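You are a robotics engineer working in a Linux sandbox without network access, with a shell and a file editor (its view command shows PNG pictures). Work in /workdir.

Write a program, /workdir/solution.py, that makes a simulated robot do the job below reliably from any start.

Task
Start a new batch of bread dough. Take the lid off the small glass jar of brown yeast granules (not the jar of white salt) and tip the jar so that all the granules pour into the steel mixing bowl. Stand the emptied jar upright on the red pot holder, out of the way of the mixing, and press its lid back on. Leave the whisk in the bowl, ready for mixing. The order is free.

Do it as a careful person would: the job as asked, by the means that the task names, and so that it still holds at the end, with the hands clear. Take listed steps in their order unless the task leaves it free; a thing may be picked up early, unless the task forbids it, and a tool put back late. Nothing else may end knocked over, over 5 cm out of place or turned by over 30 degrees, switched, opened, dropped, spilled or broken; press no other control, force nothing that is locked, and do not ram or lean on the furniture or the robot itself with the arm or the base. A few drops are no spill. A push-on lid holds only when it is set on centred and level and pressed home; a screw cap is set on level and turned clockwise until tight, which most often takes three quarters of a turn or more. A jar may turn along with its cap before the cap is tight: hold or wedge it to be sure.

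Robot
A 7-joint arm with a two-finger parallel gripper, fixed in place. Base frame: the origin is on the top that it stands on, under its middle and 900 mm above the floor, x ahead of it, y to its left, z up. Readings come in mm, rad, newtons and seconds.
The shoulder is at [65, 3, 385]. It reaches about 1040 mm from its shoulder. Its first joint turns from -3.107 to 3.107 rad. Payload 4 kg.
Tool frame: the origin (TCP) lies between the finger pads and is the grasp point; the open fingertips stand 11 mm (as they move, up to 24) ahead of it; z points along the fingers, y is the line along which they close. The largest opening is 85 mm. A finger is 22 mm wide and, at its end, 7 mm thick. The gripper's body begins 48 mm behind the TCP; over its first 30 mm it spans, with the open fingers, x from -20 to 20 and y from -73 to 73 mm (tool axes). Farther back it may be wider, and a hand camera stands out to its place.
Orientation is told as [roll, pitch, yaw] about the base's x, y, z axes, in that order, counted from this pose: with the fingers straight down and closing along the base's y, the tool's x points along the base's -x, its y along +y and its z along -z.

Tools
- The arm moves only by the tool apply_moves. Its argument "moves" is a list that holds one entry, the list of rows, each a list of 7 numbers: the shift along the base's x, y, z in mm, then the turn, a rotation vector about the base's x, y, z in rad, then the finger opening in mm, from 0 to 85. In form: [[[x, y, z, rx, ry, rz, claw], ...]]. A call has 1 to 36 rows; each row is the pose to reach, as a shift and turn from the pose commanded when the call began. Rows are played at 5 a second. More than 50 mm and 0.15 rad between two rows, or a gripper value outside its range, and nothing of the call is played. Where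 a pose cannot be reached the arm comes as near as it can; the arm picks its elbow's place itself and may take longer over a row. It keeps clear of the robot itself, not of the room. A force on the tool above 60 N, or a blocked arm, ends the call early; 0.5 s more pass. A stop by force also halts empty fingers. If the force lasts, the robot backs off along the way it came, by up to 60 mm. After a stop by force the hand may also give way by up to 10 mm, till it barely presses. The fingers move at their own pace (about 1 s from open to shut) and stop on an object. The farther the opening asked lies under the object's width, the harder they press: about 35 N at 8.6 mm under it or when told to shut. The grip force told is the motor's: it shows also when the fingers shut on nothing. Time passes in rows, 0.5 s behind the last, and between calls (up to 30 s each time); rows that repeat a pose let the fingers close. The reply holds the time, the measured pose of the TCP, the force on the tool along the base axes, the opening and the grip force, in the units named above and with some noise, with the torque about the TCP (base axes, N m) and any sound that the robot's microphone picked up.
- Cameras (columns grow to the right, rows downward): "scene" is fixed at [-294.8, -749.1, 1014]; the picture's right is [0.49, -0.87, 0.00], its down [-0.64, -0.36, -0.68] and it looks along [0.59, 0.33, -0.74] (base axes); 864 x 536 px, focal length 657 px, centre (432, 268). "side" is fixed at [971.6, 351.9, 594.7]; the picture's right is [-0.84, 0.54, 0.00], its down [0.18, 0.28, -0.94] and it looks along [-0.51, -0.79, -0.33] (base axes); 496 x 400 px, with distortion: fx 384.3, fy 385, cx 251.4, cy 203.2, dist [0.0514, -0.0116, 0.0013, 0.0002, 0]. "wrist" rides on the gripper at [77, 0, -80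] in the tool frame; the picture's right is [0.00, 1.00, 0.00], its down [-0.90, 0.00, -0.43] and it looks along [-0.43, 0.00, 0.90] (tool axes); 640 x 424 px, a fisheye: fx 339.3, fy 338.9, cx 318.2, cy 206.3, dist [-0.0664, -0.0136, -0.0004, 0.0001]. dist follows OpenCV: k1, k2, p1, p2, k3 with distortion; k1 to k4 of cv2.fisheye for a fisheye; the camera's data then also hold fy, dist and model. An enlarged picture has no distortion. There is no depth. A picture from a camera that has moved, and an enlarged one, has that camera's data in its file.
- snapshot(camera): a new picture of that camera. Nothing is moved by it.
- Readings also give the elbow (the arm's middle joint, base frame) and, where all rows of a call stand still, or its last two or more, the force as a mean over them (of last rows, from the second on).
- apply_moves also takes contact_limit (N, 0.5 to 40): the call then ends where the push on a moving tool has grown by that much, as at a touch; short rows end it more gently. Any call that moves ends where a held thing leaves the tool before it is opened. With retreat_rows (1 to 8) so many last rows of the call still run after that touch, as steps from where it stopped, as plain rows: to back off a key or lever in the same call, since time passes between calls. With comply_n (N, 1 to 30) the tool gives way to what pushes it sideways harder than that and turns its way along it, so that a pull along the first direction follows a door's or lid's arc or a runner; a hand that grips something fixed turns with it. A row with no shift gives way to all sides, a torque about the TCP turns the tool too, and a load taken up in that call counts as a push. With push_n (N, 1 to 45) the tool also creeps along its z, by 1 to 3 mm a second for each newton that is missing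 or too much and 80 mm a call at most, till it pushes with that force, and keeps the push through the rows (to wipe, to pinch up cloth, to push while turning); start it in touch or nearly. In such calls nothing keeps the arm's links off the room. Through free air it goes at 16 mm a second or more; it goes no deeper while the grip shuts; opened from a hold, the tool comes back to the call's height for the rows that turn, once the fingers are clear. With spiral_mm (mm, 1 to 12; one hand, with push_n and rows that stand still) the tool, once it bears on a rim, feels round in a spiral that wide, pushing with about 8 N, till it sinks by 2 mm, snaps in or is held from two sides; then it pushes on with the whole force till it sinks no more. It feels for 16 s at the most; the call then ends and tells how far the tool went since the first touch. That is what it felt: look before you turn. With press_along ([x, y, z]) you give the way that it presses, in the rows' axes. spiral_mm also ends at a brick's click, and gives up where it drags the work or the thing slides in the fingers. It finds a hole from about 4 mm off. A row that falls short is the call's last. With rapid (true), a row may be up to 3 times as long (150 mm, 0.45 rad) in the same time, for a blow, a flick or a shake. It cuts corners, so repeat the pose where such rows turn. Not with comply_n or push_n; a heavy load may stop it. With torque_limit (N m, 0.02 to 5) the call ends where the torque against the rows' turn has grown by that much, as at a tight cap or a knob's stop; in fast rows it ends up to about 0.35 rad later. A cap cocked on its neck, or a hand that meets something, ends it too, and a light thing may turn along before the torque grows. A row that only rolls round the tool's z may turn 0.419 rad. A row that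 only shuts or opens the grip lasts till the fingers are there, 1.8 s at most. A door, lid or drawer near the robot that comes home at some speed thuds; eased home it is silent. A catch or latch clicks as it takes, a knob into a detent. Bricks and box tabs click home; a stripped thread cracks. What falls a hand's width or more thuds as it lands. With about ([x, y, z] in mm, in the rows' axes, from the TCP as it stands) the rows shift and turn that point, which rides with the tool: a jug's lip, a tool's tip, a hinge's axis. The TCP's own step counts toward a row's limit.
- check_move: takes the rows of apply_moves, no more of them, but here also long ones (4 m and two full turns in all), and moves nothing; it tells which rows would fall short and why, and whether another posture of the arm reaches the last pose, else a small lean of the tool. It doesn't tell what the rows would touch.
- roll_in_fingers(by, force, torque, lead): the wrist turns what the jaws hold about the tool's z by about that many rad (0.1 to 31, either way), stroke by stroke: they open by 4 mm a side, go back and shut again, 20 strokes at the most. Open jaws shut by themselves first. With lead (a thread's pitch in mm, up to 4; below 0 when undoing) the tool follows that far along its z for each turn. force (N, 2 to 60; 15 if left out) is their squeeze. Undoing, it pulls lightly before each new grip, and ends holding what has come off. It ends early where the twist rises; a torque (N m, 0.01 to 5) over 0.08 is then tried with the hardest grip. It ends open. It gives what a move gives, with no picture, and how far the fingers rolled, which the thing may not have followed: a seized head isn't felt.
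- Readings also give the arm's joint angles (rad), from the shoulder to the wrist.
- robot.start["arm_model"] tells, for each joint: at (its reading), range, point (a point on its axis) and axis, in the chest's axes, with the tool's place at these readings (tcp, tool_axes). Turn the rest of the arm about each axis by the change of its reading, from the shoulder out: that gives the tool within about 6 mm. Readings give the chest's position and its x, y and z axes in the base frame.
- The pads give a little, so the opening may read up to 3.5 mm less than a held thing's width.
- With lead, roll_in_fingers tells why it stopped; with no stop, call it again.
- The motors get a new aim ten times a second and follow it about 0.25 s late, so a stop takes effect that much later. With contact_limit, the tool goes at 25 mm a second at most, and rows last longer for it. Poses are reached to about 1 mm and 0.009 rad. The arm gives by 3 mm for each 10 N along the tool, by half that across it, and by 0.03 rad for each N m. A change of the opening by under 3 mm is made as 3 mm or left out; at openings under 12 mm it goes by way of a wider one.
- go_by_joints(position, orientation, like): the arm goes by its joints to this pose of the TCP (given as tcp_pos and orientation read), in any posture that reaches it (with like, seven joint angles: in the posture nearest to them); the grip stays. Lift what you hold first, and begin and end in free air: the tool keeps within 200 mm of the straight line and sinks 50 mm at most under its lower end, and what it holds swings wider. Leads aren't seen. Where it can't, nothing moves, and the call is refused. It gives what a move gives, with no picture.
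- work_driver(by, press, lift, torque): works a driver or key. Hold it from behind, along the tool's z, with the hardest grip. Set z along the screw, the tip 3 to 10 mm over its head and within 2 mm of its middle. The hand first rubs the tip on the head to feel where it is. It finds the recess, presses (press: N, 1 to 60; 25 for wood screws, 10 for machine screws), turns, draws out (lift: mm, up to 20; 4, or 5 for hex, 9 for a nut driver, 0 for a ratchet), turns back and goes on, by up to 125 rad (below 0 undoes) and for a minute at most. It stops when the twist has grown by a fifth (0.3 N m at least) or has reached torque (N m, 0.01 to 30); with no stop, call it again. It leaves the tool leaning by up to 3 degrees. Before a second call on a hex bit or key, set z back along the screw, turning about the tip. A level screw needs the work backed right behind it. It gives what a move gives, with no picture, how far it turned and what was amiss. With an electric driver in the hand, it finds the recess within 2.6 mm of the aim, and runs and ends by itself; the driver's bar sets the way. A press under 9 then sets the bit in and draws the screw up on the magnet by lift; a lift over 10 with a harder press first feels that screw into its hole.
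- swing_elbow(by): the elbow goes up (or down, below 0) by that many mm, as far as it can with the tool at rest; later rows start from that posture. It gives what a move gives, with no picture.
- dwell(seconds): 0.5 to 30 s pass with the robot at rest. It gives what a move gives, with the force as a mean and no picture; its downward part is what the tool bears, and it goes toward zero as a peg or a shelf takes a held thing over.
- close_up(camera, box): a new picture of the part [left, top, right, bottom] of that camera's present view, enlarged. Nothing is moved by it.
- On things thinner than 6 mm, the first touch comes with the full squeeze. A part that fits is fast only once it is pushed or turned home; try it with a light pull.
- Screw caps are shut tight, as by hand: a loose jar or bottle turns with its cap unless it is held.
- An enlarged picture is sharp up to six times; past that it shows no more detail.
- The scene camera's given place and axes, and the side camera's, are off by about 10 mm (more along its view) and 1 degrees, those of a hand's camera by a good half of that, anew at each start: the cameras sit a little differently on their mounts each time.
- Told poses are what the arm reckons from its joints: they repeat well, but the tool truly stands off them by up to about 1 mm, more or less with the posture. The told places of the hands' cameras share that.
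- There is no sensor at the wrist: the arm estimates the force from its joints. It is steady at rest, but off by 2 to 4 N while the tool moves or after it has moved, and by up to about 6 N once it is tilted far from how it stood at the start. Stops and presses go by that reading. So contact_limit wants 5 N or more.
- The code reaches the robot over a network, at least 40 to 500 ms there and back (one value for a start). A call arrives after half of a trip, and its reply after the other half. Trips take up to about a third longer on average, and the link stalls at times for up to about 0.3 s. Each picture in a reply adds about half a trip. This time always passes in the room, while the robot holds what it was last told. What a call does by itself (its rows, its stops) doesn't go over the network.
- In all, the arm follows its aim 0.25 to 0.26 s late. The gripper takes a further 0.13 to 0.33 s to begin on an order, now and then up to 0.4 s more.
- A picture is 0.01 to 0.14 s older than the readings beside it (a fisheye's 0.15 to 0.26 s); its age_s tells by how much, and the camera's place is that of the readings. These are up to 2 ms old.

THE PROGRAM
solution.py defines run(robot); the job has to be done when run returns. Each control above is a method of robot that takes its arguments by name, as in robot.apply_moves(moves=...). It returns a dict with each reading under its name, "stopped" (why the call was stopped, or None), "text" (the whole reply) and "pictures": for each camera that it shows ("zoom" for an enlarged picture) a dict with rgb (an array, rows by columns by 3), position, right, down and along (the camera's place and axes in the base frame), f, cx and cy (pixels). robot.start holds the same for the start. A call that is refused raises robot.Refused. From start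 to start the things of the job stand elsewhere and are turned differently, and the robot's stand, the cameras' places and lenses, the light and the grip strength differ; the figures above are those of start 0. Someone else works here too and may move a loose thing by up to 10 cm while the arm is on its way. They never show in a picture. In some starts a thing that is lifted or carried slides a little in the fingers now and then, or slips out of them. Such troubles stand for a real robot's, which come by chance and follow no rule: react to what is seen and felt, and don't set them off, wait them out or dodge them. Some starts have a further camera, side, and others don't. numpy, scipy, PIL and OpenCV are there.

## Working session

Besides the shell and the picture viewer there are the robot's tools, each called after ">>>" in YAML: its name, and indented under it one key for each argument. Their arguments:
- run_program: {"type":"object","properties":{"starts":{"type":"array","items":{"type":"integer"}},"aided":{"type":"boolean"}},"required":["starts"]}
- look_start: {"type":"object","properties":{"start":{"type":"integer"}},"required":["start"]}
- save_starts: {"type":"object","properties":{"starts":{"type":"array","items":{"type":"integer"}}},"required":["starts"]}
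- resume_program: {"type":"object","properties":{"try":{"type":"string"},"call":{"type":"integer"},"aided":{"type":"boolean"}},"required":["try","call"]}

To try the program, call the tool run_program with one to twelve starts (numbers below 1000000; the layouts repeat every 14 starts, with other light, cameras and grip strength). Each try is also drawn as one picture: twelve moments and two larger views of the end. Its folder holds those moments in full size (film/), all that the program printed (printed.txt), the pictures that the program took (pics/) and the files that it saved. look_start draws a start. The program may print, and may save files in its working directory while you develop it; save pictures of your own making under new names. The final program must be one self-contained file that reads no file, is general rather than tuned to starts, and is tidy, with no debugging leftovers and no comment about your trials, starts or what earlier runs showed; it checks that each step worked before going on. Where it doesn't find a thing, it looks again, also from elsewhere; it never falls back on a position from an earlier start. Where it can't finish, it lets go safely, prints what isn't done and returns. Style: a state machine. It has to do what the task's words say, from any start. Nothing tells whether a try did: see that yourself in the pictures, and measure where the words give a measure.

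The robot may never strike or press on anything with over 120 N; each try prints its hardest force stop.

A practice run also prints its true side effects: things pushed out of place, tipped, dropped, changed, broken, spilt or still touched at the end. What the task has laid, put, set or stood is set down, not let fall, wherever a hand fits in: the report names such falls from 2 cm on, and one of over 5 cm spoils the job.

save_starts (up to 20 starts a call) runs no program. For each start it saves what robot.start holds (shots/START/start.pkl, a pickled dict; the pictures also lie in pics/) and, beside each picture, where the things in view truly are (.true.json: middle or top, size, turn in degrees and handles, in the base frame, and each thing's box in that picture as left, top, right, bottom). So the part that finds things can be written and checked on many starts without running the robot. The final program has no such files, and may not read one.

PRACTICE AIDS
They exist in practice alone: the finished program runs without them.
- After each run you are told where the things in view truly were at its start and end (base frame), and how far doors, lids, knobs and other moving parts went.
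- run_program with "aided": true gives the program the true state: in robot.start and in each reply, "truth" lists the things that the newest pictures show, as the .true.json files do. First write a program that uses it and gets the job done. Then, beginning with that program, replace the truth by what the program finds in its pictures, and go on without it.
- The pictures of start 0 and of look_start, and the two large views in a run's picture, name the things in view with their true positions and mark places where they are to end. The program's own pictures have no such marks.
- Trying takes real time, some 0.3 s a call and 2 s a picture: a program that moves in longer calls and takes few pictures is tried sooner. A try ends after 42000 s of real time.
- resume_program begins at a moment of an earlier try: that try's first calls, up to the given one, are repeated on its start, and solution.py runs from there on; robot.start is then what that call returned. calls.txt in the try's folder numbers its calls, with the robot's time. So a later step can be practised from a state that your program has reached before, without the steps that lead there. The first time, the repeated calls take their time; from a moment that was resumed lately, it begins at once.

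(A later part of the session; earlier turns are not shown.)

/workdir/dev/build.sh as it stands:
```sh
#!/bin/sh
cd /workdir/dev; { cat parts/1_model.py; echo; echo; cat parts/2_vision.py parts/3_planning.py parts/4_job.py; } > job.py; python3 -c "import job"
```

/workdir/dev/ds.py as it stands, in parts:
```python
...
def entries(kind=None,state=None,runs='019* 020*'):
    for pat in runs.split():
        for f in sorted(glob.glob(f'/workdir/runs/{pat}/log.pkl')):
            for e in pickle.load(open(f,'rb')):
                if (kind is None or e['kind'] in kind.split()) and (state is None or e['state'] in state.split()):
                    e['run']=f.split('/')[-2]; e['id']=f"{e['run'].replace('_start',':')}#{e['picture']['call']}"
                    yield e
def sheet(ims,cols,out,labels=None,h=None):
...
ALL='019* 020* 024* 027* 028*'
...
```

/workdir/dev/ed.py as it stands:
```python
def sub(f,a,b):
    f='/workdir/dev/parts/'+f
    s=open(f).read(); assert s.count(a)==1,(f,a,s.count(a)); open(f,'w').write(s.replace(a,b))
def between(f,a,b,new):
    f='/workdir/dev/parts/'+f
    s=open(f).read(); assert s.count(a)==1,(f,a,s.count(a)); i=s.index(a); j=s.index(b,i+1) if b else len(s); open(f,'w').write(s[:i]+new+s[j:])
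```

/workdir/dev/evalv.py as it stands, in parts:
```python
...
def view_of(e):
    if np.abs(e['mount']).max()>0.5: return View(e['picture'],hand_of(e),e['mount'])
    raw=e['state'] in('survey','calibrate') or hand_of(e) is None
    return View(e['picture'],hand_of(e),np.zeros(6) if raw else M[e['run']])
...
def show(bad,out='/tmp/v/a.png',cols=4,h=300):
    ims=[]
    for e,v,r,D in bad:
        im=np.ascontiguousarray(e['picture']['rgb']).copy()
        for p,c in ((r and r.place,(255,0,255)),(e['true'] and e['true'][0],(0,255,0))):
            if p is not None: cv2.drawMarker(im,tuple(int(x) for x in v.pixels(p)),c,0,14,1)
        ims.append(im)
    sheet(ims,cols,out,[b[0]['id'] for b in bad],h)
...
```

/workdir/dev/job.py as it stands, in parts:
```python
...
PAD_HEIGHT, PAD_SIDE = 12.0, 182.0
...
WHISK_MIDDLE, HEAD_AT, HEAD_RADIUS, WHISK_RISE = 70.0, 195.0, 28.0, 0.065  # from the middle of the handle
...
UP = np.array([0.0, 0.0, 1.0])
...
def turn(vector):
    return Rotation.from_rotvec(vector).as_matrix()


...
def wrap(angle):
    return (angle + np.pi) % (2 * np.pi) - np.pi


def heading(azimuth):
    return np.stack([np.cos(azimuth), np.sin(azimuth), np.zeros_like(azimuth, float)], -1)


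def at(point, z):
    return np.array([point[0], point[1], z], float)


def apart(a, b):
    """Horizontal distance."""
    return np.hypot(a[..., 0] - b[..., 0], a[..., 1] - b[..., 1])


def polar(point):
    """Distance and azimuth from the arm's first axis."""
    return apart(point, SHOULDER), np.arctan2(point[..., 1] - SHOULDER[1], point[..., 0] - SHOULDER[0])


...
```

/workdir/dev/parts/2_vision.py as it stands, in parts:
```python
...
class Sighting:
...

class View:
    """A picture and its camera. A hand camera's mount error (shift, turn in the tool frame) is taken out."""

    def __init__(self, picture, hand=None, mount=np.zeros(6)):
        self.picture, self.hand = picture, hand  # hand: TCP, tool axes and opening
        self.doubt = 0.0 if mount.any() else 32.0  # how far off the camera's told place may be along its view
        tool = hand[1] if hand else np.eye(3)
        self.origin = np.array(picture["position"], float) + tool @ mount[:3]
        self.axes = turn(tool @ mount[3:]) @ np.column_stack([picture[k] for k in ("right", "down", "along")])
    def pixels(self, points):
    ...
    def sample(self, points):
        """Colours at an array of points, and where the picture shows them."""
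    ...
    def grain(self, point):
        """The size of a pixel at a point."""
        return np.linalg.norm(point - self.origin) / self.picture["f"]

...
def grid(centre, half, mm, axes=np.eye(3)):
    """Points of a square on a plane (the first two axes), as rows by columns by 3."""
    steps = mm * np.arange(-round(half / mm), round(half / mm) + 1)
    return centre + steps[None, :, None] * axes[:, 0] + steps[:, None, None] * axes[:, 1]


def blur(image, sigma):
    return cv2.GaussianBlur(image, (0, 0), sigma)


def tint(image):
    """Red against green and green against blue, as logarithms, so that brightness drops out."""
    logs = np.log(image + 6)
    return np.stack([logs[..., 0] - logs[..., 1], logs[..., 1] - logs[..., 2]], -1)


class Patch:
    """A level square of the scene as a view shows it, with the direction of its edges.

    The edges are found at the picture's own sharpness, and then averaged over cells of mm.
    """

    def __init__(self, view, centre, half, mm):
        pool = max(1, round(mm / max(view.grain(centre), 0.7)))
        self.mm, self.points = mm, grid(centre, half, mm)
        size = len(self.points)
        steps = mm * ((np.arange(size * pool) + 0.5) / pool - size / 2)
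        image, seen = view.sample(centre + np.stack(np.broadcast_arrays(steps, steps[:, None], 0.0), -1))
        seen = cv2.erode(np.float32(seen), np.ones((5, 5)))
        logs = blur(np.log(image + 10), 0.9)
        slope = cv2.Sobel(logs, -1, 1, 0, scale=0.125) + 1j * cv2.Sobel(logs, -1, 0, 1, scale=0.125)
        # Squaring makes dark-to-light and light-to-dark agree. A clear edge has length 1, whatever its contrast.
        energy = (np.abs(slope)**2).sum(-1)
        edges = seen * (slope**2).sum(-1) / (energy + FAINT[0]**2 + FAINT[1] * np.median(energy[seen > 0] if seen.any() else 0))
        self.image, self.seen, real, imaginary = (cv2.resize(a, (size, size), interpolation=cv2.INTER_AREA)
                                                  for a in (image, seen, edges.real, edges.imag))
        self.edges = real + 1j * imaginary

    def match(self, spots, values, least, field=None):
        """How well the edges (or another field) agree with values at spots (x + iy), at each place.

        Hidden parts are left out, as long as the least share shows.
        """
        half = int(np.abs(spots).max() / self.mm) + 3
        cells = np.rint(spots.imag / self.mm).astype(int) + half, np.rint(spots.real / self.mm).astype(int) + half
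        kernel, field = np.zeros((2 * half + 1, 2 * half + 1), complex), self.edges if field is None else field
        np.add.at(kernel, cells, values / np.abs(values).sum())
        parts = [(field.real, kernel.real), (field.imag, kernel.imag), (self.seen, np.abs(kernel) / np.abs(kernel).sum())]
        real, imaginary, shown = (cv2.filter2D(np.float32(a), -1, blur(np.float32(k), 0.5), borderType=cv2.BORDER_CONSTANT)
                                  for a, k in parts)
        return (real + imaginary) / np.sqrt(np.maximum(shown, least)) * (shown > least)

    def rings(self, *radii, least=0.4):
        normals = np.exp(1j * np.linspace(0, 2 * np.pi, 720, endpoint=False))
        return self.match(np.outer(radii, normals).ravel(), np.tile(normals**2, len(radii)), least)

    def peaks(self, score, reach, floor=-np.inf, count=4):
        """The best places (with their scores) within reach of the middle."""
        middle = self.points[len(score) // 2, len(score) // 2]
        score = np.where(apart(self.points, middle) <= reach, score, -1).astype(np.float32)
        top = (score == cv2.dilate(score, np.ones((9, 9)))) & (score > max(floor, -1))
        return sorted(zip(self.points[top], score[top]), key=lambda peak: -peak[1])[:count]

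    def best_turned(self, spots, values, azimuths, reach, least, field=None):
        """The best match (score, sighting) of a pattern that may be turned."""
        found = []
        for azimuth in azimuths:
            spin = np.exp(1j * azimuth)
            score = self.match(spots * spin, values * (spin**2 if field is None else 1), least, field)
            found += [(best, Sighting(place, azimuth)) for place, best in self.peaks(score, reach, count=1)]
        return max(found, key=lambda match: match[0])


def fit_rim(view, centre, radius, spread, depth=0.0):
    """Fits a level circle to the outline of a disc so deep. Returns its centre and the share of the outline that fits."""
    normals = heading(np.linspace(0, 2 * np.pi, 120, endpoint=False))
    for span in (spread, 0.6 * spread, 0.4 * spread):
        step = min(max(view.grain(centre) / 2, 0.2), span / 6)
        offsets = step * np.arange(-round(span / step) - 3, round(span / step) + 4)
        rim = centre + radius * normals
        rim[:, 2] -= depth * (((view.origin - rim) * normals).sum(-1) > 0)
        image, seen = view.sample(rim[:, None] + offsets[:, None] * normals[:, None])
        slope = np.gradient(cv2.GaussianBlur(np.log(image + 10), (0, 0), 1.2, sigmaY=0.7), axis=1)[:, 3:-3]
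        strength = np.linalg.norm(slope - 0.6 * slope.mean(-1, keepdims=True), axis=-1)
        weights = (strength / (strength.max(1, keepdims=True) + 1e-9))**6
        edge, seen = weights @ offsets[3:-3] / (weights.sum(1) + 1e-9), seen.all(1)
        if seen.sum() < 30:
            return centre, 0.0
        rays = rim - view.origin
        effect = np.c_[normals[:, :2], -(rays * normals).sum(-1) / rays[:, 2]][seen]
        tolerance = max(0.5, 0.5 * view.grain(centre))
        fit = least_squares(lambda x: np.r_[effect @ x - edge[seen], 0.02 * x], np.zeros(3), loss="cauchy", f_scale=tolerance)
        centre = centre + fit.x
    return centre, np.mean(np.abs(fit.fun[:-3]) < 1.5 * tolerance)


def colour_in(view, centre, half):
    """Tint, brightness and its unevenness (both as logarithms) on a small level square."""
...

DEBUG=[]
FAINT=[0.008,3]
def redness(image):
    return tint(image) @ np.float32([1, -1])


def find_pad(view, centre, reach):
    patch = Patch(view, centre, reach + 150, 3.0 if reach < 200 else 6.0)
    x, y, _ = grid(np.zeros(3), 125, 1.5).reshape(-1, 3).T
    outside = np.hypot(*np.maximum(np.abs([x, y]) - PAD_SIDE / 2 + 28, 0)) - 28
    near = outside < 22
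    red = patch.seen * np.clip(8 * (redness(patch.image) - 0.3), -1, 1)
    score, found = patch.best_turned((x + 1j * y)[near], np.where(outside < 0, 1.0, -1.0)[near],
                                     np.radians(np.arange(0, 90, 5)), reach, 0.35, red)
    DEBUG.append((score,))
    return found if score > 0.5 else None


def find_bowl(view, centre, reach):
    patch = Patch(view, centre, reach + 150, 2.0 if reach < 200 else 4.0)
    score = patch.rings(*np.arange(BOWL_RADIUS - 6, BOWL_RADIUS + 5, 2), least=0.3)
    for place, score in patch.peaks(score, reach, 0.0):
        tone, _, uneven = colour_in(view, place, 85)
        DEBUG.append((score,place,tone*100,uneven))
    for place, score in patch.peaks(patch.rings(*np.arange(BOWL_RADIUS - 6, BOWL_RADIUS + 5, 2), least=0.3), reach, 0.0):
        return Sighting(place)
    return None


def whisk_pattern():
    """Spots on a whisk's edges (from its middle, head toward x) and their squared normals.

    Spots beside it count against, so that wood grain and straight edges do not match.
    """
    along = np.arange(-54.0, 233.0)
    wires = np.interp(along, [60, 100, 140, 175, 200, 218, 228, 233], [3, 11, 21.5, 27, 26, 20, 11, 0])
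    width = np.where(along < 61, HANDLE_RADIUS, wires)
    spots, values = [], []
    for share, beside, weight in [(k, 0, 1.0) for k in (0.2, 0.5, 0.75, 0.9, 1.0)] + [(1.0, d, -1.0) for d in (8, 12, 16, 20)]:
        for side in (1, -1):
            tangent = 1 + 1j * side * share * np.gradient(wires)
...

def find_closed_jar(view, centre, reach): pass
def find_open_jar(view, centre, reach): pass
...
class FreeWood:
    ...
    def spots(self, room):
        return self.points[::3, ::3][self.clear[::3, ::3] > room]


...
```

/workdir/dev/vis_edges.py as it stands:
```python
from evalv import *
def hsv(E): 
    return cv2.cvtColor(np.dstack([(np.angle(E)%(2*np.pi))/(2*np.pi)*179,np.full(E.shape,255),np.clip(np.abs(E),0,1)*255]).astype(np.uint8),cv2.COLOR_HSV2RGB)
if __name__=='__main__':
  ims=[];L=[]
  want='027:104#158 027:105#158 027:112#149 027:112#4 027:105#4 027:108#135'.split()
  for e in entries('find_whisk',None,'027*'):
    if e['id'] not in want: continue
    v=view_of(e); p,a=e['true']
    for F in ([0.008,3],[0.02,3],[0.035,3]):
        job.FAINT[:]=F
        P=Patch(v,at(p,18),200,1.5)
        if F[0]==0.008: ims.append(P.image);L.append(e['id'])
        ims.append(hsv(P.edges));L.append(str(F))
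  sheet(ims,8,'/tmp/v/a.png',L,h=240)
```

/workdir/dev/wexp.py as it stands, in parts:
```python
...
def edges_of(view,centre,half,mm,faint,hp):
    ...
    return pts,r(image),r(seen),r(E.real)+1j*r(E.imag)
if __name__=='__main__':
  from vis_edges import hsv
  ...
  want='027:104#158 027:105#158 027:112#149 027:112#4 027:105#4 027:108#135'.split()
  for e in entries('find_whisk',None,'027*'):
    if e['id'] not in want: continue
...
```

View /tmp/v/a.png

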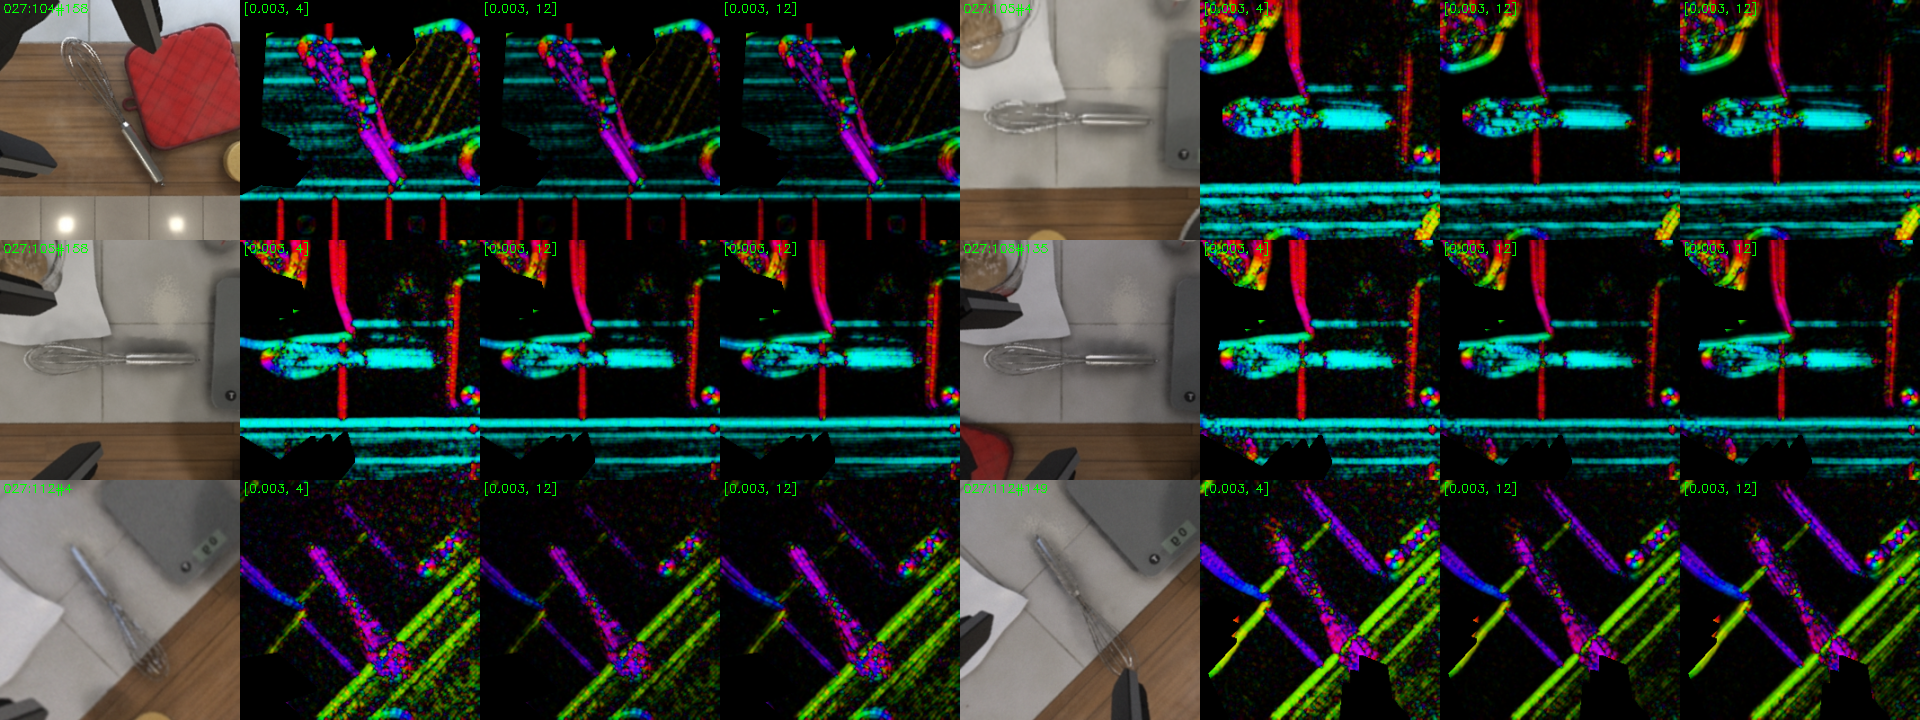

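```bash
cd /workdir/dev && cat > wexp2.py <<'EOF'
from wexp import *
# parts: (s0,s1,t0,t1)
def part(s0,s1,t0,t1,step=2.5):
    s,t=np.meshgrid(np.arange(s0,s1+.1,step),np.arange(t0,t1+.1,step)); return (s-70+1j*t).ravel()
def both(p): return np.r_[p,p.conj()]
along=np.arange(62.,233,2); W=np.interp(along,[60,100,140,175,200,218,228,233],[3,11,21.5,27,26,20,11,0])
def wire(k,lo,hi,off=0):
    tg=1+1j*k*np.gradient(W,along); n=1j*tg/abs(tg)*np.sign(k); m=(along>=lo)&(along<=hi)
    return (along-70+1j*k*W+off*n)[m],(n**2)[m]
def cat(*ps): return np.concatenate([p[0] for p in ps]),np.concatenate([p[1] for p in ps])
def par(p): return p,-np.ones(len(p),complex)
PARTS=dict(handle=par(part(-52,58,-7.5,7.5)),
 fan=cat(*[wire(k,65,130) for k in(-.8,-.3,.3,.8)]),
 left=cat(*[wire(k,130,215) for k in(.5,.75,.95)]),right=cat(*[wire(-k,130,215) for k in(.5,.75,.95)]),
 tip=cat(*[wire(k,215,233,-2) for k in(-.95,.95)]),
 hsl=par(part(-52,90,20,32)),hsr=par(part(-52,90,20,32).conj()),
 osl=cat(*[wire(1,110,215,d) for d in(10,14,18)]),osr=cat(*[wire(-1,110,215,d) for d in(10,14,18)]),
 butt=par(part(-95,-70,-8,8)),beyond=par(part(245,270,-12,12)))
def kern(spots,vals,mm,half):
    k=np.zeros((2*half+1,)*2,complex); np.add.at(k,(np.rint(spots.imag/mm).astype(int)+half,np.rint(spots.real/mm).astype(int)+half),vals); return k
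def feats(F,mm,origin,pos,az):
    "F: dict of fields; pos complex"
    E,seen,col=F; out=[]
    for name,(sp,n2) in PARTS.items():
        q=(pos+sp*np.exp(1j*az)-origin)/mm; i=np.clip(np.rint(q.imag).astype(int),0,len(E)-1); j=np.clip(np.rint(q.real).astype(int),0,len(E)-1)
        e=E[i,j]*np.conj(n2*np.exp(2j*az)); s=seen[i,j].mean()
        out.append((e.real.mean()/max(s,.2),np.abs(e).mean()/max(s,.2),s,col[i,j].mean()))
    return np.array(out)
WT=dict(handle=1.0,fan=.6,left=.5,right=.5,tip=.25,hsl=-.5,hsr=-.5,osl=-.4,osr=-.4,butt=-.3,beyond=-.3)
def search(v,centre,reach,mm=5.,count=12):
    P,im,seen,E=edges_of(v,centre,reach+180,mm,[0.003,8],1.5)
    col=np.linalg.norm(tint(im),axis=-1)
    best=np.full(seen.shape,-9.,np.float32); baz=np.zeros(seen.shape)
    sp=np.concatenate([PARTS[k][0] for k in WT]); w=np.concatenate([np.full(len(PARTS[k][0]),WT[k]/len(PARTS[k][0])) for k in WT]); n2=np.concatenate([PARTS[k][1] for k in WT])
    half=int(205/mm)+2
    for az in np.radians(np.arange(0,360,5)):
        r=np.exp(1j*az); k=kern(sp*r,np.where(w>0,w,w/2)*n2*r*r,mm,half); km=kern(sp*r,np.where(w>0,0,w/2),mm,half).real
        f=lambda a,k:cv2.filter2D(np.float32(a),-1,np.float32(k),borderType=cv2.BORDER_CONSTANT)
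        s=f(E.real,k.real)+f(E.imag,k.imag)+f(np.abs(E),km)
        baz[s>best]=az; best=np.maximum(best,s)
    best[apart(P,centre)>reach]=-9
    top=(best==cv2.dilate(best,np.ones((7,7))))&(best>0)
    C=sorted(zip(best[top],P[top].tolist(),baz[top]),reverse=True)[:count]
    o=P[0,0,0]+1j*P[0,0,1]
    return [(s,np.array(p),a,feats((E,seen,col),mm,o,p[0]+1j*p[1],a)) for s,p,a in C]
if __name__=='__main__':
  R=[]; seen=set()
  for e in entries('find_whisk',None,'028* 027* 020* 024*'):
    v=view_of(e); p,a=e['true']; h=int(round(v.origin[2]/100)); key=(e['run'].split('start')[1],h,*np.round(p[:2]/20))
    if key in seen: continue
    seen.add(key)
    C=search(v,e['centre'],e['reach'])
    ok=[apart(c[1],p)<30 and abs(wrap(c[2]-a))<0.15 for c in C]
    near=[apart(c[1],p)<60 for c in C]
    t=max([c[0] for c,o in zip(C,ok) if o],default=0); f=max([c[0] for c,o in zip(C,ok) if not o],default=0)
    print(e['id'],h,f'{t:.2f} {f:.2f}','<<<' if t<f*1.1 else '',end=' | ')
    R.append((e['id'],h,C,ok))
  pickle.dump(R,open('/tmp/wR.pkl','wb'))
EOF
time python3 wexp2.py
```

```text
028:100#4 6 1.39 1.18  | 028:100#125 3 1.89 0.91  | 028:100#130 2 1.31 1.05  | 028:104#4 6 1.62 1.24  | 028:104#123 4 1.76 0.83  | 028:104#128 2 1.20 1.05  | 028:104#152 4 1.41 0.65  | 028:104#159 1 1.31 0.57  | 028:105#4 6 1.50 1.26  | 028:105#127 4 1.74 0.85  | 028:105#132 2 1.27 1.01  | 028:105#156 4 1.62 0.69  | 028:105#163 1 1.45 1.00  | 028:110#4 6 1.38 1.39 <<< | 028:110#125 4 1.51 0.74  | 028:110#130 1 1.43 0.68  | 028:111#4 6 1.36 1.37 <<< | 028:111#144 4 1.75 0.73  | 028:111#149 2 0.68 0.53  | 028:99#4 6 1.32 0.93  | 028:99#129 4 1.74 0.81  | 028:99#134 2 1.07 0.98 <<< | 027:104#158 4 1.10 0.60  | 027:104#165 1 1.53 0.67  | 027:107#4 6 0.00 1.32 <<< | 027:107#127 4 1.74 0.85  | 027:107#132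 2 1.00 0.95 <<< | 027:108#4 6 1.49 1.13  | 027:108#135 4 1.59 0.66  | 027:108#140 2 0.93 0.83  | 027:112#4 6 1.17 1.36 <<< | 027:112#149 4 0.77 0.57  | 027:112#154 2 0.54 0.55 <<< | 027:112#178 4 1.73 0.58  | 027:112#185 1 1.33 0.59  | 020:100#110 4 1.82 0.91  | 020:101#4 6 0.00 1.47 <<< | 020:101#108 4 1.60 0.74  | 020:103#4 6 1.05 1.23 <<< | 020:103#109 4 1.65 0.81  | 020:104#130 4 1.28 0.88  | 020:104#145 4 1.36 0.62  | 020:105#130 4 1.66 0.67  | 020:106#4 6 1.30 1.56 <<< | 020:106#108 4 1.87 0.90  | 020:108#132 4 1.45 0.92  | 020:110#127 4 1.39 0.73  | 020:110#148 4 1.54 0.52  | 020:98#4 6 1.50 1.46 <<< | 020:98#68 3 1.20 0.75  | 020:98#91 3 1.49 0.87  | 024:102#4 6 1.49 1.07  | 024:102#159 3 1.68 0.87  | 024:102#164 2 0.96 0.84  | 024:105#143 4 1.62 0.69  | 024:105#148 1 1.48 1.01  | 024:109#4 6 1.42 1.40 <<< | 024:109#160 4 1.77 0.95  | 024:109#165 2 0.83 0.79 <<< | 024:98#165 2 0.80 0.80 <<< | 024:98#189 3 1.65 0.59  | 024:98#194 1 1.61 0.60  | 
real	0m38.834s
user	0m37.736s
sys	0m1.417s
```

```bash
cd /workdir/dev && python3 -c "
from wexp2 import *
R=pickle.load(open('/tmp/wR.pkl','rb'))
print(list(PARTS))
np.set_printoptions(precision=0)
for id,h,C,ok in R:
    if h==6 or '112' in id:
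        t=[c for c,o in zip(C,ok) if o][:1]; f=[c for c,o in zip(C,ok) if not o][:2]
        for tag,cs in(('T',t),('  f',f)):
            for s,p,a,F in cs: print(tag,id,h,f'{s:.2f}',p[:2],(F[:,0]*100).round().astype(int),(F[[0,2],2]*100).round(),round(F[0,3]*100))
"

```

```text
['handle', 'fan', 'left', 'right', 'tip', 'hsl', 'hsr', 'osl', 'osr', 'butt', 'beyond']
T 028:100#4 6 1.39 [ 755. -215.] [ 93  65  71  59  -4  15   4  60  -5 -40   0] [100.  53.] 5
  f 028:100#4 6 1.18 [1035.  -90.] [74 78 70 45 -3 10 15 18 28  0 39] [ 99. 100.] 10
  f 028:100#4 6 1.10 [1090.  -95.] [ 72  77  66  67   5   6  31 -19  10   0   5] [ 47. 100.] 26
T 028:104#4 6 1.62 [ 810. -234.] [ 82  68  49  70  16   3  12   9  23 -33   0] [100. 100.] 3
  f 028:104#4 6 1.24 [310. -14.] [ 74  43  83   2   0 -28  -8 -38  -4 -58   0] [100.  68.] 23
  f 028:104#4 6 1.23 [ 475. -119.] [65 59 49 40 30  0 -2  1 29 -1 -7] [100. 100.] 39
T 028:105#4 6 1.50 [ 805. -231.] [ 89  47  51  73  38  37   9  20  -5 -30   0] [100. 100.] 6
  f 028:105#4 6 1.26 [ 760. -376.] [ 48  67  43  57  10  -6  -8 -10  18 -50 -43] [100. 100.] 6
  f 028:105#4 6 1.19 [ 560. -106.] [78 73 70 58 -1  0 44  1 -4 66 61] [100. 100.] 26
T 028:110#4 6 1.38 [ 779. -365.] [ 49  54  69  59  38   0  -4  -2  28  -2 -25] [100. 100.] 6
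  f 028:110#4 6 1.39 [1149.  310.] [68 65 54 86  9 20 12 19 26 -3 23] [100. 100.] 10
  f 028:110#4 6 1.12 [424. 100.] [60 50 53 39  3 -3 10 -7 -4  0 32] [100. 100.] 23
T 028:111#4 6 1.36 [755. 151.] [ 80  52  48  39  11  -7  -8   5  -3 -43   0] [100.  53.] 13
  f 028:111#4 6 1.37 [ 540. 1016.] [80 77 90 14  0 16  4 16  5  1  0] [100.  73.] 4
  f 028:111#4 6 1.15 [790. 576.] [ 76  54  73  50   5   3  12 -24  33  48  30] [100. 100.] 6
T 028:99#4 6 1.32 [ 749. -222.] [ 87  56  64  41   0   6   4  39   0 -24   0] [100.  52.] 2
  f 028:99#4 6 0.93 [289. -22.] [ 61  37  -1  55  37  -8 -19   0 -10   0   0] [83.  5.] 20
  f 028:99#4 6 0.92 [284.   8.] [ 45  44  61  -3   0 -14 -14 -28   0 -50   0] [100.  82.] 38
  f 027:107#4 6 1.32 [437. 171.] [ 55  57  85  49  51   0  27   3   5   0 -40] [ 68. 100.] 9
  f 027:107#4 6 1.20 [832. 621.] [82 51  6 69 32 -1  3 -4 52  0  5] [100. 100.] 33
T 027:108#4 6 1.49 [ 775. -259.] [78 56 49 69 31 10  2 32 -7 -4  0] [100. 100.] 4
  f 027:108#4 6 1.13 [1120.  296.] [31 70 64 91 32  3  6 15 27  1  6] [100. 100.] 6
  f 027:108#4 6 1.10 [345.  46.] [ 62  46 -10  63   0  -8 -27  -2 -14 -33   0] [100.  69.] 28
T 027:112#4 6 1.17 [ 334. -711.] [ 61  39  42  25  25   1   2 -15 -15   3 -25] [100. 100.] 7
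  f 027:112#4 6 1.36 [1034. -571.] [89 76 11 40 13  8 13  2  6  0  0] [ 94. 100.] 7
  f 027:112#4 6 1.17 [ 479. -206.] [86 61 10  2 15  3 -4 -5  3  0 21] [ 99. 100.] 6
T 027:112#149 4 0.77 [ 346. -719.] [ 28  32  50  26  -1  -3   0 -10 -11   2  -1] [100.  91.] 5
  f 027:112#149 4 0.57 [ 226. -734.] [ 48  17  15   0   2   0   0  -5   3  17 -30] [100. 100.] 3
  f 027:112#149 4 0.54 [ 256. -709.] [ 24  16   0  49   1  -3  -5   1   3 -29   1] [100. 100.] 5
T 027:112#154 2 0.54 [ 346. -719.] [35 60  0  0  0 -2  1  0  0  5  0] [100.   0.] 5
  f 027:112#154 2 0.55 [ 301. -784.] [42 30  3  1  0  0 -2  2  0  0  0] [ 95. 100.] 6
  f 027:112#154 2 0.48 [ 226. -739.] [15 44 34  1  2 -2 -8  5  1  0  2] [ 58. 100.] 4
T 027:112#178 4 1.73 [ 333. -389.] [69 81 60 62 20  3  1  0  2  5  2] [100. 100.] 8
  f 027:112#178 4 0.58 [ 313. -534.] [36 31  9 33  0 21  0  6 -3 13 14] [100. 100.] 19
  f 027:112#178 4 0.57 [ 358. -519.] [14 48 11 63  4 12 10  6  0  3  3] [100. 100.] 38
T 027:112#185 1 1.33 [ 333. -383.] [57 75 54 46 23  7  5  8  8 10  0] [100. 100.] 8
  f 027:112#185 1 0.59 [ 273. -503.] [36 38 10 31  3  9  2 10  0  0  0] [ 76. 100.] 17
  f 027:112#185 1 0.24 [ 313. -463.] [16 17 20 21 13 13  8  3 31  0  0] [ 92. 100.] 43
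  f 020:101#4 6 1.47 [ 735. -225.] [66 72 63 59 72  0  3 22 -4 -1  1] [100.  51.] 2
  f 020:101#4 6 1.18 [1130.  345.] [53 68 57 89 21 19  6 15 34  1 31] [100. 100.] 4
T 020:103#4 6 1.05 [ 800. -238.] [ 71  40  39  42   8  39   2  10   5 -33   0] [100. 100.] 10
  f 020:103#4 6 1.23 [485. 192.] [93 73 28 36 20  9  9 -1 35  0 43] [ 95. 100.] 12
  f 020:103#4 6 1.18 [ 535. -113.] [78 68 76 41  5  3 23 -1 29 68 15] [100. 100.] 34
T 020:106#4 6 1.30 [ 660. -226.] [ 87  78   3  65   0   4   9   0  -6 -20   9] [100.   2.] 4
  f 020:106#4 6 1.56 [1125.  364.] [87 82 92 10 13 18  5 20  2  2  0] [100. 100.] 10
  f 020:106#4 6 1.33 [870. 139.] [ 78  81  78  49   1  -7  30 -11  12  25  55] [100. 100.] 15
T 020:98#4 6 1.50 [ 344. -721.] [ 79  48  51  35  34  -2  -3 -11 -21   1 -37] [100. 100.] 4
  f 020:98#4 6 1.46 [1049. -571.] [94 79 11 51 12  7 15  4  6  0 -3] [ 95. 100.] 4
  f 020:98#4 6 1.21 [ 224. -436.] [58 70 47 58 47 14 21  0 21 34  0] [100.  98.] 30
T 024:102#4 6 1.49 [ 775. -240.] [66 61 55 77 21  4  5  7 10 -5  0] [100.  99.] 5
  f 024:102#4 6 1.07 [1000.  135.] [61 64 36 47  0 -7 20  0 -1 39  0] [100.  98.] 12
  f 024:102#4 6 1.03 [ 720. -430.] [ 56  64   0  44  21   6 -18   0  -7   1 -54] [100. 100.] 10
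T 024:109#4 6 1.42 [ 720. -230.] [ 80  71  58  70   0   2   8  42 -10  -9   0] [100.  31.] 3
  f 024:109#4 6 1.40 [1155.  365.] [94 80  6 63  6  9 21  0  8  0  0] [ 89. 100.] 2
  f 024:109#4 6 1.32 [445. 145.] [ 78  55  63  72   8  -7  20   8  53   6 -15] [100. 100.] 18
```

```bash
cd /workdir/dev && cat > /tmp/e1.py <<'EOF'
from ed import *
between('2_vision.py','class Patch:','def fit_rim','''class Patch:
    """A level square of the scene as a view shows it, with the direction of its edges.

    The edges are found at the picture's own sharpness and then averaged over cells of mm.
    With streaks, soft edges such as shadows are left out.
    """

    def __init__(self, view, centre, half, mm, streaks=False):
        self.mm, self.points = mm, grid(centre, half, mm)
        size, pool = len(self.points), max(1, round(mm / max(view.grain(centre), 0.7)))
        steps = mm * ((np.arange(size * pool) + 0.5) / pool - size / 2)
        image, seen = view.sample(centre + np.stack(np.broadcast_arrays(steps, steps[:, None], 0.0), -1))
        seen = cv2.erode(np.float32(seen), np.ones((5, 5)))
        logs = blur(np.log(image + 10), 0.9)
        if streaks:
            logs = (logs - blur(logs, 1.5)).mean(-1)
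        slope = np.atleast_3d(cv2.Sobel(logs, -1, 1, 0, scale=0.125) + 1j * cv2.Sobel(logs, -1, 0, 1, scale=0.125))
        # Squaring makes dark-to-light and light-to-dark agree. A clear edge has length 1, whatever its contrast.
        squares = (slope**2).sum(-1)
        real, imaginary, energy = (blur(a, 1.0 if streaks else 0.3) for a in (squares.real, squares.imag, (np.abs(slope)**2).sum(-1)))
        usual = np.median(energy[seen > 0]) if seen.any() else 0.0
        weight = seen / (energy + (0.002**2 + 8 * usual if streaks else 0.008**2 + 3 * usual))
        self.image, self.seen, real, imaginary = (cv2.resize(a, (size, size), interpolation=cv2.INTER_AREA)
                                                  for a in (image, seen, weight * real, weight * imaginary))
        self.edges = real + 1j * imaginary

    def read(self, field, spots):
        """A field's values at rows of spots (x + iy)."""
        cells = np.complex64(spots - complex(*self.points[0, 0, :2])) / self.mm
        return cv2.remap(field, cells.real.copy(), cells.imag.copy(), cv2.INTER_LINEAR)

    def along(self, spots, normals):
        """For each row of spots: how well the edges there have these normals, and the share that shows."""
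        real, imaginary, seen = np.moveaxis(self.read(np.dstack([self.edges.real, self.edges.imag, self.seen]), spots), -1, 0)
        shown = seen.mean(-1)
        return ((real - 1j * imaginary) * normals**2).real.mean(-1) / np.maximum(shown, 0.2), shown

    def match(self, field, spots, values, least):
        """How well a field agrees with values at spots (x + iy), at each place. The least share of them must show."""
        half = int(np.abs(spots).max() / self.mm) + 3
        kernel = np.zeros((2 * half + 1, 2 * half + 1), complex)
        np.add.at(kernel, tuple(np.rint(np.array([spots.imag, spots.real]) / self.mm).astype(int) + half), values)
        kernel /= np.abs(kernel).sum()
        real, imaginary, shown = (cv2.filter2D(np.float32(a), -1, blur(np.float32(k), 0.5), borderType=cv2.BORDER_CONSTANT)
                                  for a, k in ((field.real, kernel.real), (field.imag, kernel.imag), (self.seen, np.abs(kernel))))
        return (real + imaginary) / np.sqrt(np.maximum(shown, least)) * (shown > least)

    def rings(self, *radii, least=0.4):
        normals = np.exp(1j * np.linspace(0, 2 * np.pi, 720, endpoint=False))
        return self.match(self.edges, np.outer(radii, normals).ravel(), np.tile(normals**2, len(radii)), least)

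    def within(self, reach):
        return apart(self.points, self.points[len(self.points) // 2, len(self.points) // 2]) <= reach

    def peaks(self, score, reach, floor, count=4):
        """The best places (with their scores) within reach of the middle."""
        top = (score == cv2.dilate(score, np.ones((9, 9)))) & (score > floor) & self.within(reach)
        return sorted(zip(self.points[top], score[top]), key=lambda peak: -peak[1])[:count]


''')
between('2_vision.py','DEBUG=[]','def find_closed_jar','''DEBUG=[]
def redness(image):
    return tint(image) @ np.float32([1, -1])


def find_pad(view, centre, reach):
    """A red square with round corners."""
    patch = Patch(view, centre, reach + 150, 3.0 if reach < 200 else 6.0)
    red = patch.seen * np.clip(8 * (redness(patch.image) - 0.3), -1, 1)
    x, y, _ = grid(np.zeros(3), 125, 1.5).reshape(-1, 3).T
    outside = np.hypot(*np.maximum(np.abs([x, y]) - PAD_SIDE / 2 + 28, 0)) - 28
    spots, values = (x + 1j * y)[outside < 22], -np.sign(outside[outside < 22])
    found = [(score, Sighting(place, azimuth)) for azimuth in np.radians(np.arange(0, 90, 5))
             for place, score in patch.peaks(patch.match(red, spots * np.exp(1j * azimuth), values, 0.35), reach, 0.5, 1)]
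    return best_sighting(found)


def find_bowl(view, centre, reach):
    """The two edges of a wide rim, round something grey and shiny."""
    patch = Patch(view, centre, reach + 150, 2.0 if reach < 200 else 4.0)
    for place, score in patch.peaks(patch.rings(121, 123, 130, 132, least=0.4), reach, 0.35):
        tone, _, uneven = colour_in(view, place, 85)
        DEBUG.append((score,place,tone*100,uneven))
        if np.abs(tone).max() < 0.25 and uneven > 0.15:
            return Sighting(place)
    return None


def whisk_parts():
    """Spots (x + iy, from the middle of the handle, the head toward x) and edge normals of the whisk's parts and surroundings."""
    def strip(x0, x1, y0, y1):
        spots = (np.linspace(x0, x1, 10)[:, None] + 1j * np.linspace(y0, y1, 4)).ravel()
        return spots, np.full(len(spots), 1j)

    def wires(x0, x1, shares, beside=0.0):
        x = np.linspace(x0, x1, 10)
        outline = [np.interp(x + dx, [60, 100, 140, 175, 200, 218, 228, 233], [3, 11, 21.5, 27, 26, 20, 11, 0]) for dx in (0, -2, 2)]
        normals = np.exp(1j * np.arctan2(4 * np.sign(shares)[:, None], -np.outer(np.abs(shares), outline[2] - outline[1])))
        return (x + 1j * np.outer(shares, outline[0]) + beside * normals).ravel(), normals.ravel()

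    return [strip(-52, 58, -8, 8), wires(65, 130, [-0.9, -0.3, 0.3, 0.9]), wires(130, 228, [0.6, 0.8, 1.0]),
            wires(130, 228, [-0.6, -0.8, -1.0]), strip(-52, 90, 17, 29), strip(-52, 90, -29, -17),
            wires(110, 215, [1.0], 12), wires(110, 215, [-1.0], 12), strip(-90, -68, -8, 8), strip(243, 265, -12, 12)]


def whisk_scores(patch, handles, azimuths):
    """Each part of the whisk must have its streaks, the surroundings must not, and the handle must be grey."""
    spin, parts = np.exp(1j * azimuths)[:, None], whisk_parts()
    streaks, shown = np.array([patch.along(handles[:, None] + spots * spin, normals * spin) for spots, normals in parts]).swapaxes(0, 1)
    body = np.where(shown[:4] > 0.25, np.maximum(streaks[:4], 0.02), 0.35).prod(0) ** 0.25
    around = np.maximum(streaks[4:], 0).reshape(3, 2, -1)
    colour = np.linalg.norm(patch.read(tint(patch.image), handles[:, None] + parts[0][0] * spin).mean(1), axis=-1)
    return body * (shown[0] > 0.6) - 0.08 * around.sum((0, 1)) - 0.25 * around.min(1).sum(0) - np.maximum(colour - 0.15, 0)


def find_whisk(view, centre, reach):
    """Any bundle of streaks may be the handle. The best guesses are shifted and turned until they fit best."""
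    patch = Patch(view, centre, reach + 180, 1.5 if reach < 200 else 3.0, streaks=True)
    bundles = blur(patch.edges.real, 9 / patch.mm) + 1j * blur(patch.edges.imag, 9 / patch.mm)
    likely = np.flatnonzero((np.abs(bundles) > 0.15) & patch.within(reach + WHISK_MIDDLE) & (polar(patch.points)[0] < 1050))
    likely = likely[::len(likely) // 6000 + 1]
    if len(likely) == 0:
        return None
    handles = np.tile(patch.points.reshape(-1, 3)[likely] @ [1, 1j, 0], 2)
    azimuths = np.add.outer([0, np.pi], np.angle(-bundles.flat[likely]) / 2).ravel()
    shifts = np.array([(2 * x + 1j * y, spin) for x, y, spin in product((-1, 0, 1), repeat=3)])
    for keep, step in ((200, 6.0), (60, 4.0), (30, 2.5), (10, 1.5), (10, 0.8)):
        best = np.argsort(-whisk_scores(patch, handles, azimuths))[:keep]
        handles = (handles[best, None] + step * shifts[:, 0] * np.exp(1j * azimuths[best, None])).ravel()
        azimuths = (azimuths[best, None] + step / 100 * shifts[:, 1].real).ravel()
    scores = whisk_scores(patch, handles, azimuths)
    handle, azimuth = handles[scores.argmax()], azimuths[scores.argmax()]
    DEBUG.append((scores.max(),))
    if scores.max() < 0.1:
        return None
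    return Sighting(at([handle.real, handle.imag], centre[2]) + WHISK_MIDDLE * heading(azimuth), azimuth)


''')
sub('2_vision.py','''class View:''','''def best_sighting(found):
    """Of pairs of a score and a sighting."""
    return max(found, key=lambda pair: pair[0])[1] if found else None


class View:''')
EOF
PYTHONPATH=. python3 /tmp/e1.py; sh build.sh
cat > wev.py <<'EOF'
from evalv import *
seen=set()
for e in entries('find_whisk',None,'028* 027* 020* 024*'):
    v=view_of(e); p,a=e['true']; h=int(round(v.origin[2]/100)); key=(e['run'].split('start')[1],h,*np.round(p[:2]/20))
    if key in seen: continue
    seen.add(key)
    job.DEBUG.clear(); t0=time.time(); r=find_whisk(v,e['centre'],e['reach']); dt=time.time()-t0; s=job.DEBUG[0][0]
    d=(r.place-70*heading(r.azimuth)-p+70*heading(a))@turn(a*UP) if r else np.zeros(3)
    # blank the whisk out to see what a false match scores
    pic=dict(e['picture']); m=np.zeros(pic['rgb'].shape[:2],np.uint8)
    for sx in range(-60,240,4):
        q=at(p+(sx-70)*heading(a),20); u,w=v.pixels(q); cv2.circle(m,(int(u),int(w)),int((22 if sx<100 else 40)/v.grain(q))+(5 if v.doubt else 0),1,-1)
    pic['rgb']=np.where(m[...,None]>0,cv2.GaussianBlur(pic['rgb'],(0,0),12),pic['rgb']); e2=dict(e,picture=pic)
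    job.DEBUG.clear(); find_whisk(view_of(e2),e['centre'],e['reach']); f=job.DEBUG[0][0] if job.DEBUG else 0
    print(h,e['id'],f'{s:.2f} f{f:.2f}',d[:2].round(1),r and round(np.degrees(wrap(r.azimuth-a)),1),f'{dt:.1f}s')
EOF
python3 wev.py | sort
```

```text
1 024:105#148 0.57 f0.41 [16.2 -3.7] 2.4 0.3s
1 024:98#194 0.67 f0.40 [17.6 -1.2] 0.2 0.3s
1 027:104#165 0.62 f0.44 [-2.6  0.7] 1.0 0.3s
1 027:112#185 0.61 f0.38 [12.2 -1.1] 0.5 0.3s
1 028:104#159 0.49 f0.37 [92.8 -2.2] -4.0 0.3s
1 028:105#163 0.54 f0.38 [12.7 -4.9] 2.4 0.3s
1 028:110#130 0.60 f0.45 [16.2  1.5] -0.1 0.3s
2 024:102#164 0.55 f0.37 [16.5  0.5] 2.4 0.3s
2 024:109#165 0.51 f0.41 [-8.3 -2.5] 0.9 0.3s
2 024:98#165 0.53 f0.49 [13.5  1.7] 1.1 0.2s
2 027:107#132 0.55 f0.36 [12.  -0.3] 1.9 0.2s
2 027:108#140 0.52 f0.35 [13.5  0.1] 2.1 0.3s
2 027:112#154 0.46 f0.42 [15.1  1. ] 1.7 0.3s
2 028:100#130 0.57 f0.43 [-20.   -0.3] 0.0 0.3s
2 028:104#128 0.63 f0.41 [-28.5  -1.2] 6.8 0.3s
2 028:105#132 0.60 f0.39 [-18.3   2. ] -3.1 0.3s
2 028:111#149 0.48 f0.36 [20.1  2.6] -1.3 0.3s
2 028:99#134 0.56 f0.37 [10.4 -2.4] 1.0 0.3s
3 020:98#68 0.48 f0.42 [-9.1  0.5] 0.3 0.3s
3 020:98#91 0.54 f0.37 [-15.2  -0.3] 0.9 0.3s
3 024:102#159 0.62 f0.34 [4.1 0.9] 1.0 0.3s
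3 024:98#189 0.59 f0.34 [-4.   0.7] 0.6 0.3s
3 028:100#125 0.65 f0.37 [-6.5 -0.1] 0.8 0.3s
4 020:100#110 0.65 f0.37 [-6.5 -0.2] 1.1 0.3s
4 020:101#108 0.56 f0.29 [-0.6  0.4] 0.7 0.3s
4 020:103#109 0.55 f0.36 [-4.9  1.4] -0.6 0.3s
4 020:104#130 0.38 f0.36 [2.8 2.7] 1.3 0.2s
4 020:104#145 0.52 f0.36 [31.7  3.3] 5.3 0.2s
4 020:105#130 0.64 f0.42 [-4.2  4.1] -0.6 0.2s
4 020:106#108 0.64 f0.47 [-7.   0.8] 0.0 0.2s
4 020:108#132 0.47 f0.39 [-19.4   0.2] 0.7 0.2s
4 020:110#127 0.57 f0.60 [-5.4  4.9] 1.8 0.2s
4 020:110#148 0.65 f0.39 [-6.8  4.5] 2.7 0.2s
4 024:105#143 0.63 f0.44 [-1.2  5.5] -1.3 0.2s
4 024:109#160 0.60 f0.34 [-0.6 -3.1] 1.3 0.3s
4 027:104#158 0.42 f0.36 [ 4.3 -0.2] 0.9 0.2s
4 027:107#127 0.58 f0.42 [ 2.3 -1.8] 0.9 0.2s
4 027:108#135 0.60 f0.40 [ 0.5 -0.2] 0.8 0.2s
4 027:112#149 0.44 f0.45 [177.3 140.4] 75.0 0.2s
4 027:112#178 0.67 f0.41 [-7.1 -3.3] 0.8 0.2s
4 028:104#123 0.59 f0.45 [-2.  -1.5] 1.3 0.2s
4 028:104#152 0.53 f0.38 [3.  3.5] -0.5 0.2s
4 028:105#127 0.59 f0.43 [2.6 2.3] -0.1 0.2s
4 028:105#156 0.64 f0.42 [4.9 4.3] -0.9 0.2s
4 028:110#125 0.62 f0.65 [ 228.9 -132. ] 0.7 0.2s
4 028:111#144 0.66 f0.40 [ 4.8 -0.1] 0.0 0.3s
4 028:99#129 0.62 f0.41 [ 1.5 -1.2] 0.8 0.2s
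6 020:101#4 0.69 f0.56 [-12.2  -2.1] 1.7 0.6s
6 020:103#4 0.52 f0.52 [ 420.4 -426.3] -17.0 0.5s
6 020:106#4 0.64 f0.54 [ 9.9 -4.3] 2.1 0.5s
6 020:98#4 0.54 f0.60 [-15.4   2.9] 0.7 0.6s
6 024:102#4 0.64 f0.59 [-4.2 12.4] 1.7 0.6s
6 024:109#4 0.72 f0.55 [-15.1   3.8] 2.1 0.5s
6 027:107#4 0.60 f0.59 [-304.8 -528.9] -141.6 0.5s
6 027:108#4 0.62 f0.59 [  2.3 -19. ] 1.4 0.5s
6 027:112#4 0.57 f0.57 [ 551.  -416.9] -66.6 0.5s
6 028:100#4 0.62 f0.55 [  8.2 -14.1] 3.2 0.6s
6 028:104#4 0.65 f0.65 [-121.1  -79.9] -175.8 0.5s
6 028:105#4 0.58 f0.59 [-119.3  -79.4] -175.5 0.6s
6 028:110#4 0.55 f0.51 [-15.8  -9.6] 1.6 0.6s
6 028:111#4 0.61 f0.61 [ 793.  -420.2] -52.6 0.5s
6 028:99#4 0.57 f0.49 [26.1 -7.6] -0.4 0.6s
```

```bash
cd /workdir/dev && cat > wvis.py <<'EOF'
from evalv import *
from vis_edges import hsv
import sys
want=sys.argv[1].split(); ims=[];L=[]
for e in entries('find_whisk',None,ALL):
    if e['id'] not in want: continue
    v=view_of(e); r=find_whisk(v,e['centre'],e['reach'])
    if r is None: r=Sighting(*e['true'])
    P=Patch(v,r.place,200,1.5 if e['reach']<200 else 3.,True); k=P.mm/1.0
    im=cv2.resize(P.image*(0.5+0.5*P.seen[...,None]),(400,400)).astype(np.uint8); E=cv2.resize(hsv(P.edges),(400,400))
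    for i,(sp,n) in enumerate(whisk_parts()):
        for q in (sp-70)*np.exp(1j*r.azimuth)+200+200j: cv2.circle(E,(int(q.real),int(q.imag)),1,(255,255,255) if i<4 else (120,120,120),-1)
    ims+=[im,E];L+=[e['id'],'']
sheet(ims,6,'/tmp/v/a.png',L,h=310)
EOF
python3 wvis.py '028:110#125 027:112#149 028:104#4 027:112#4 028:111#4 020:103#4 020:104#145 024:105#143 028:104#128'
```

```text
(no output)
```

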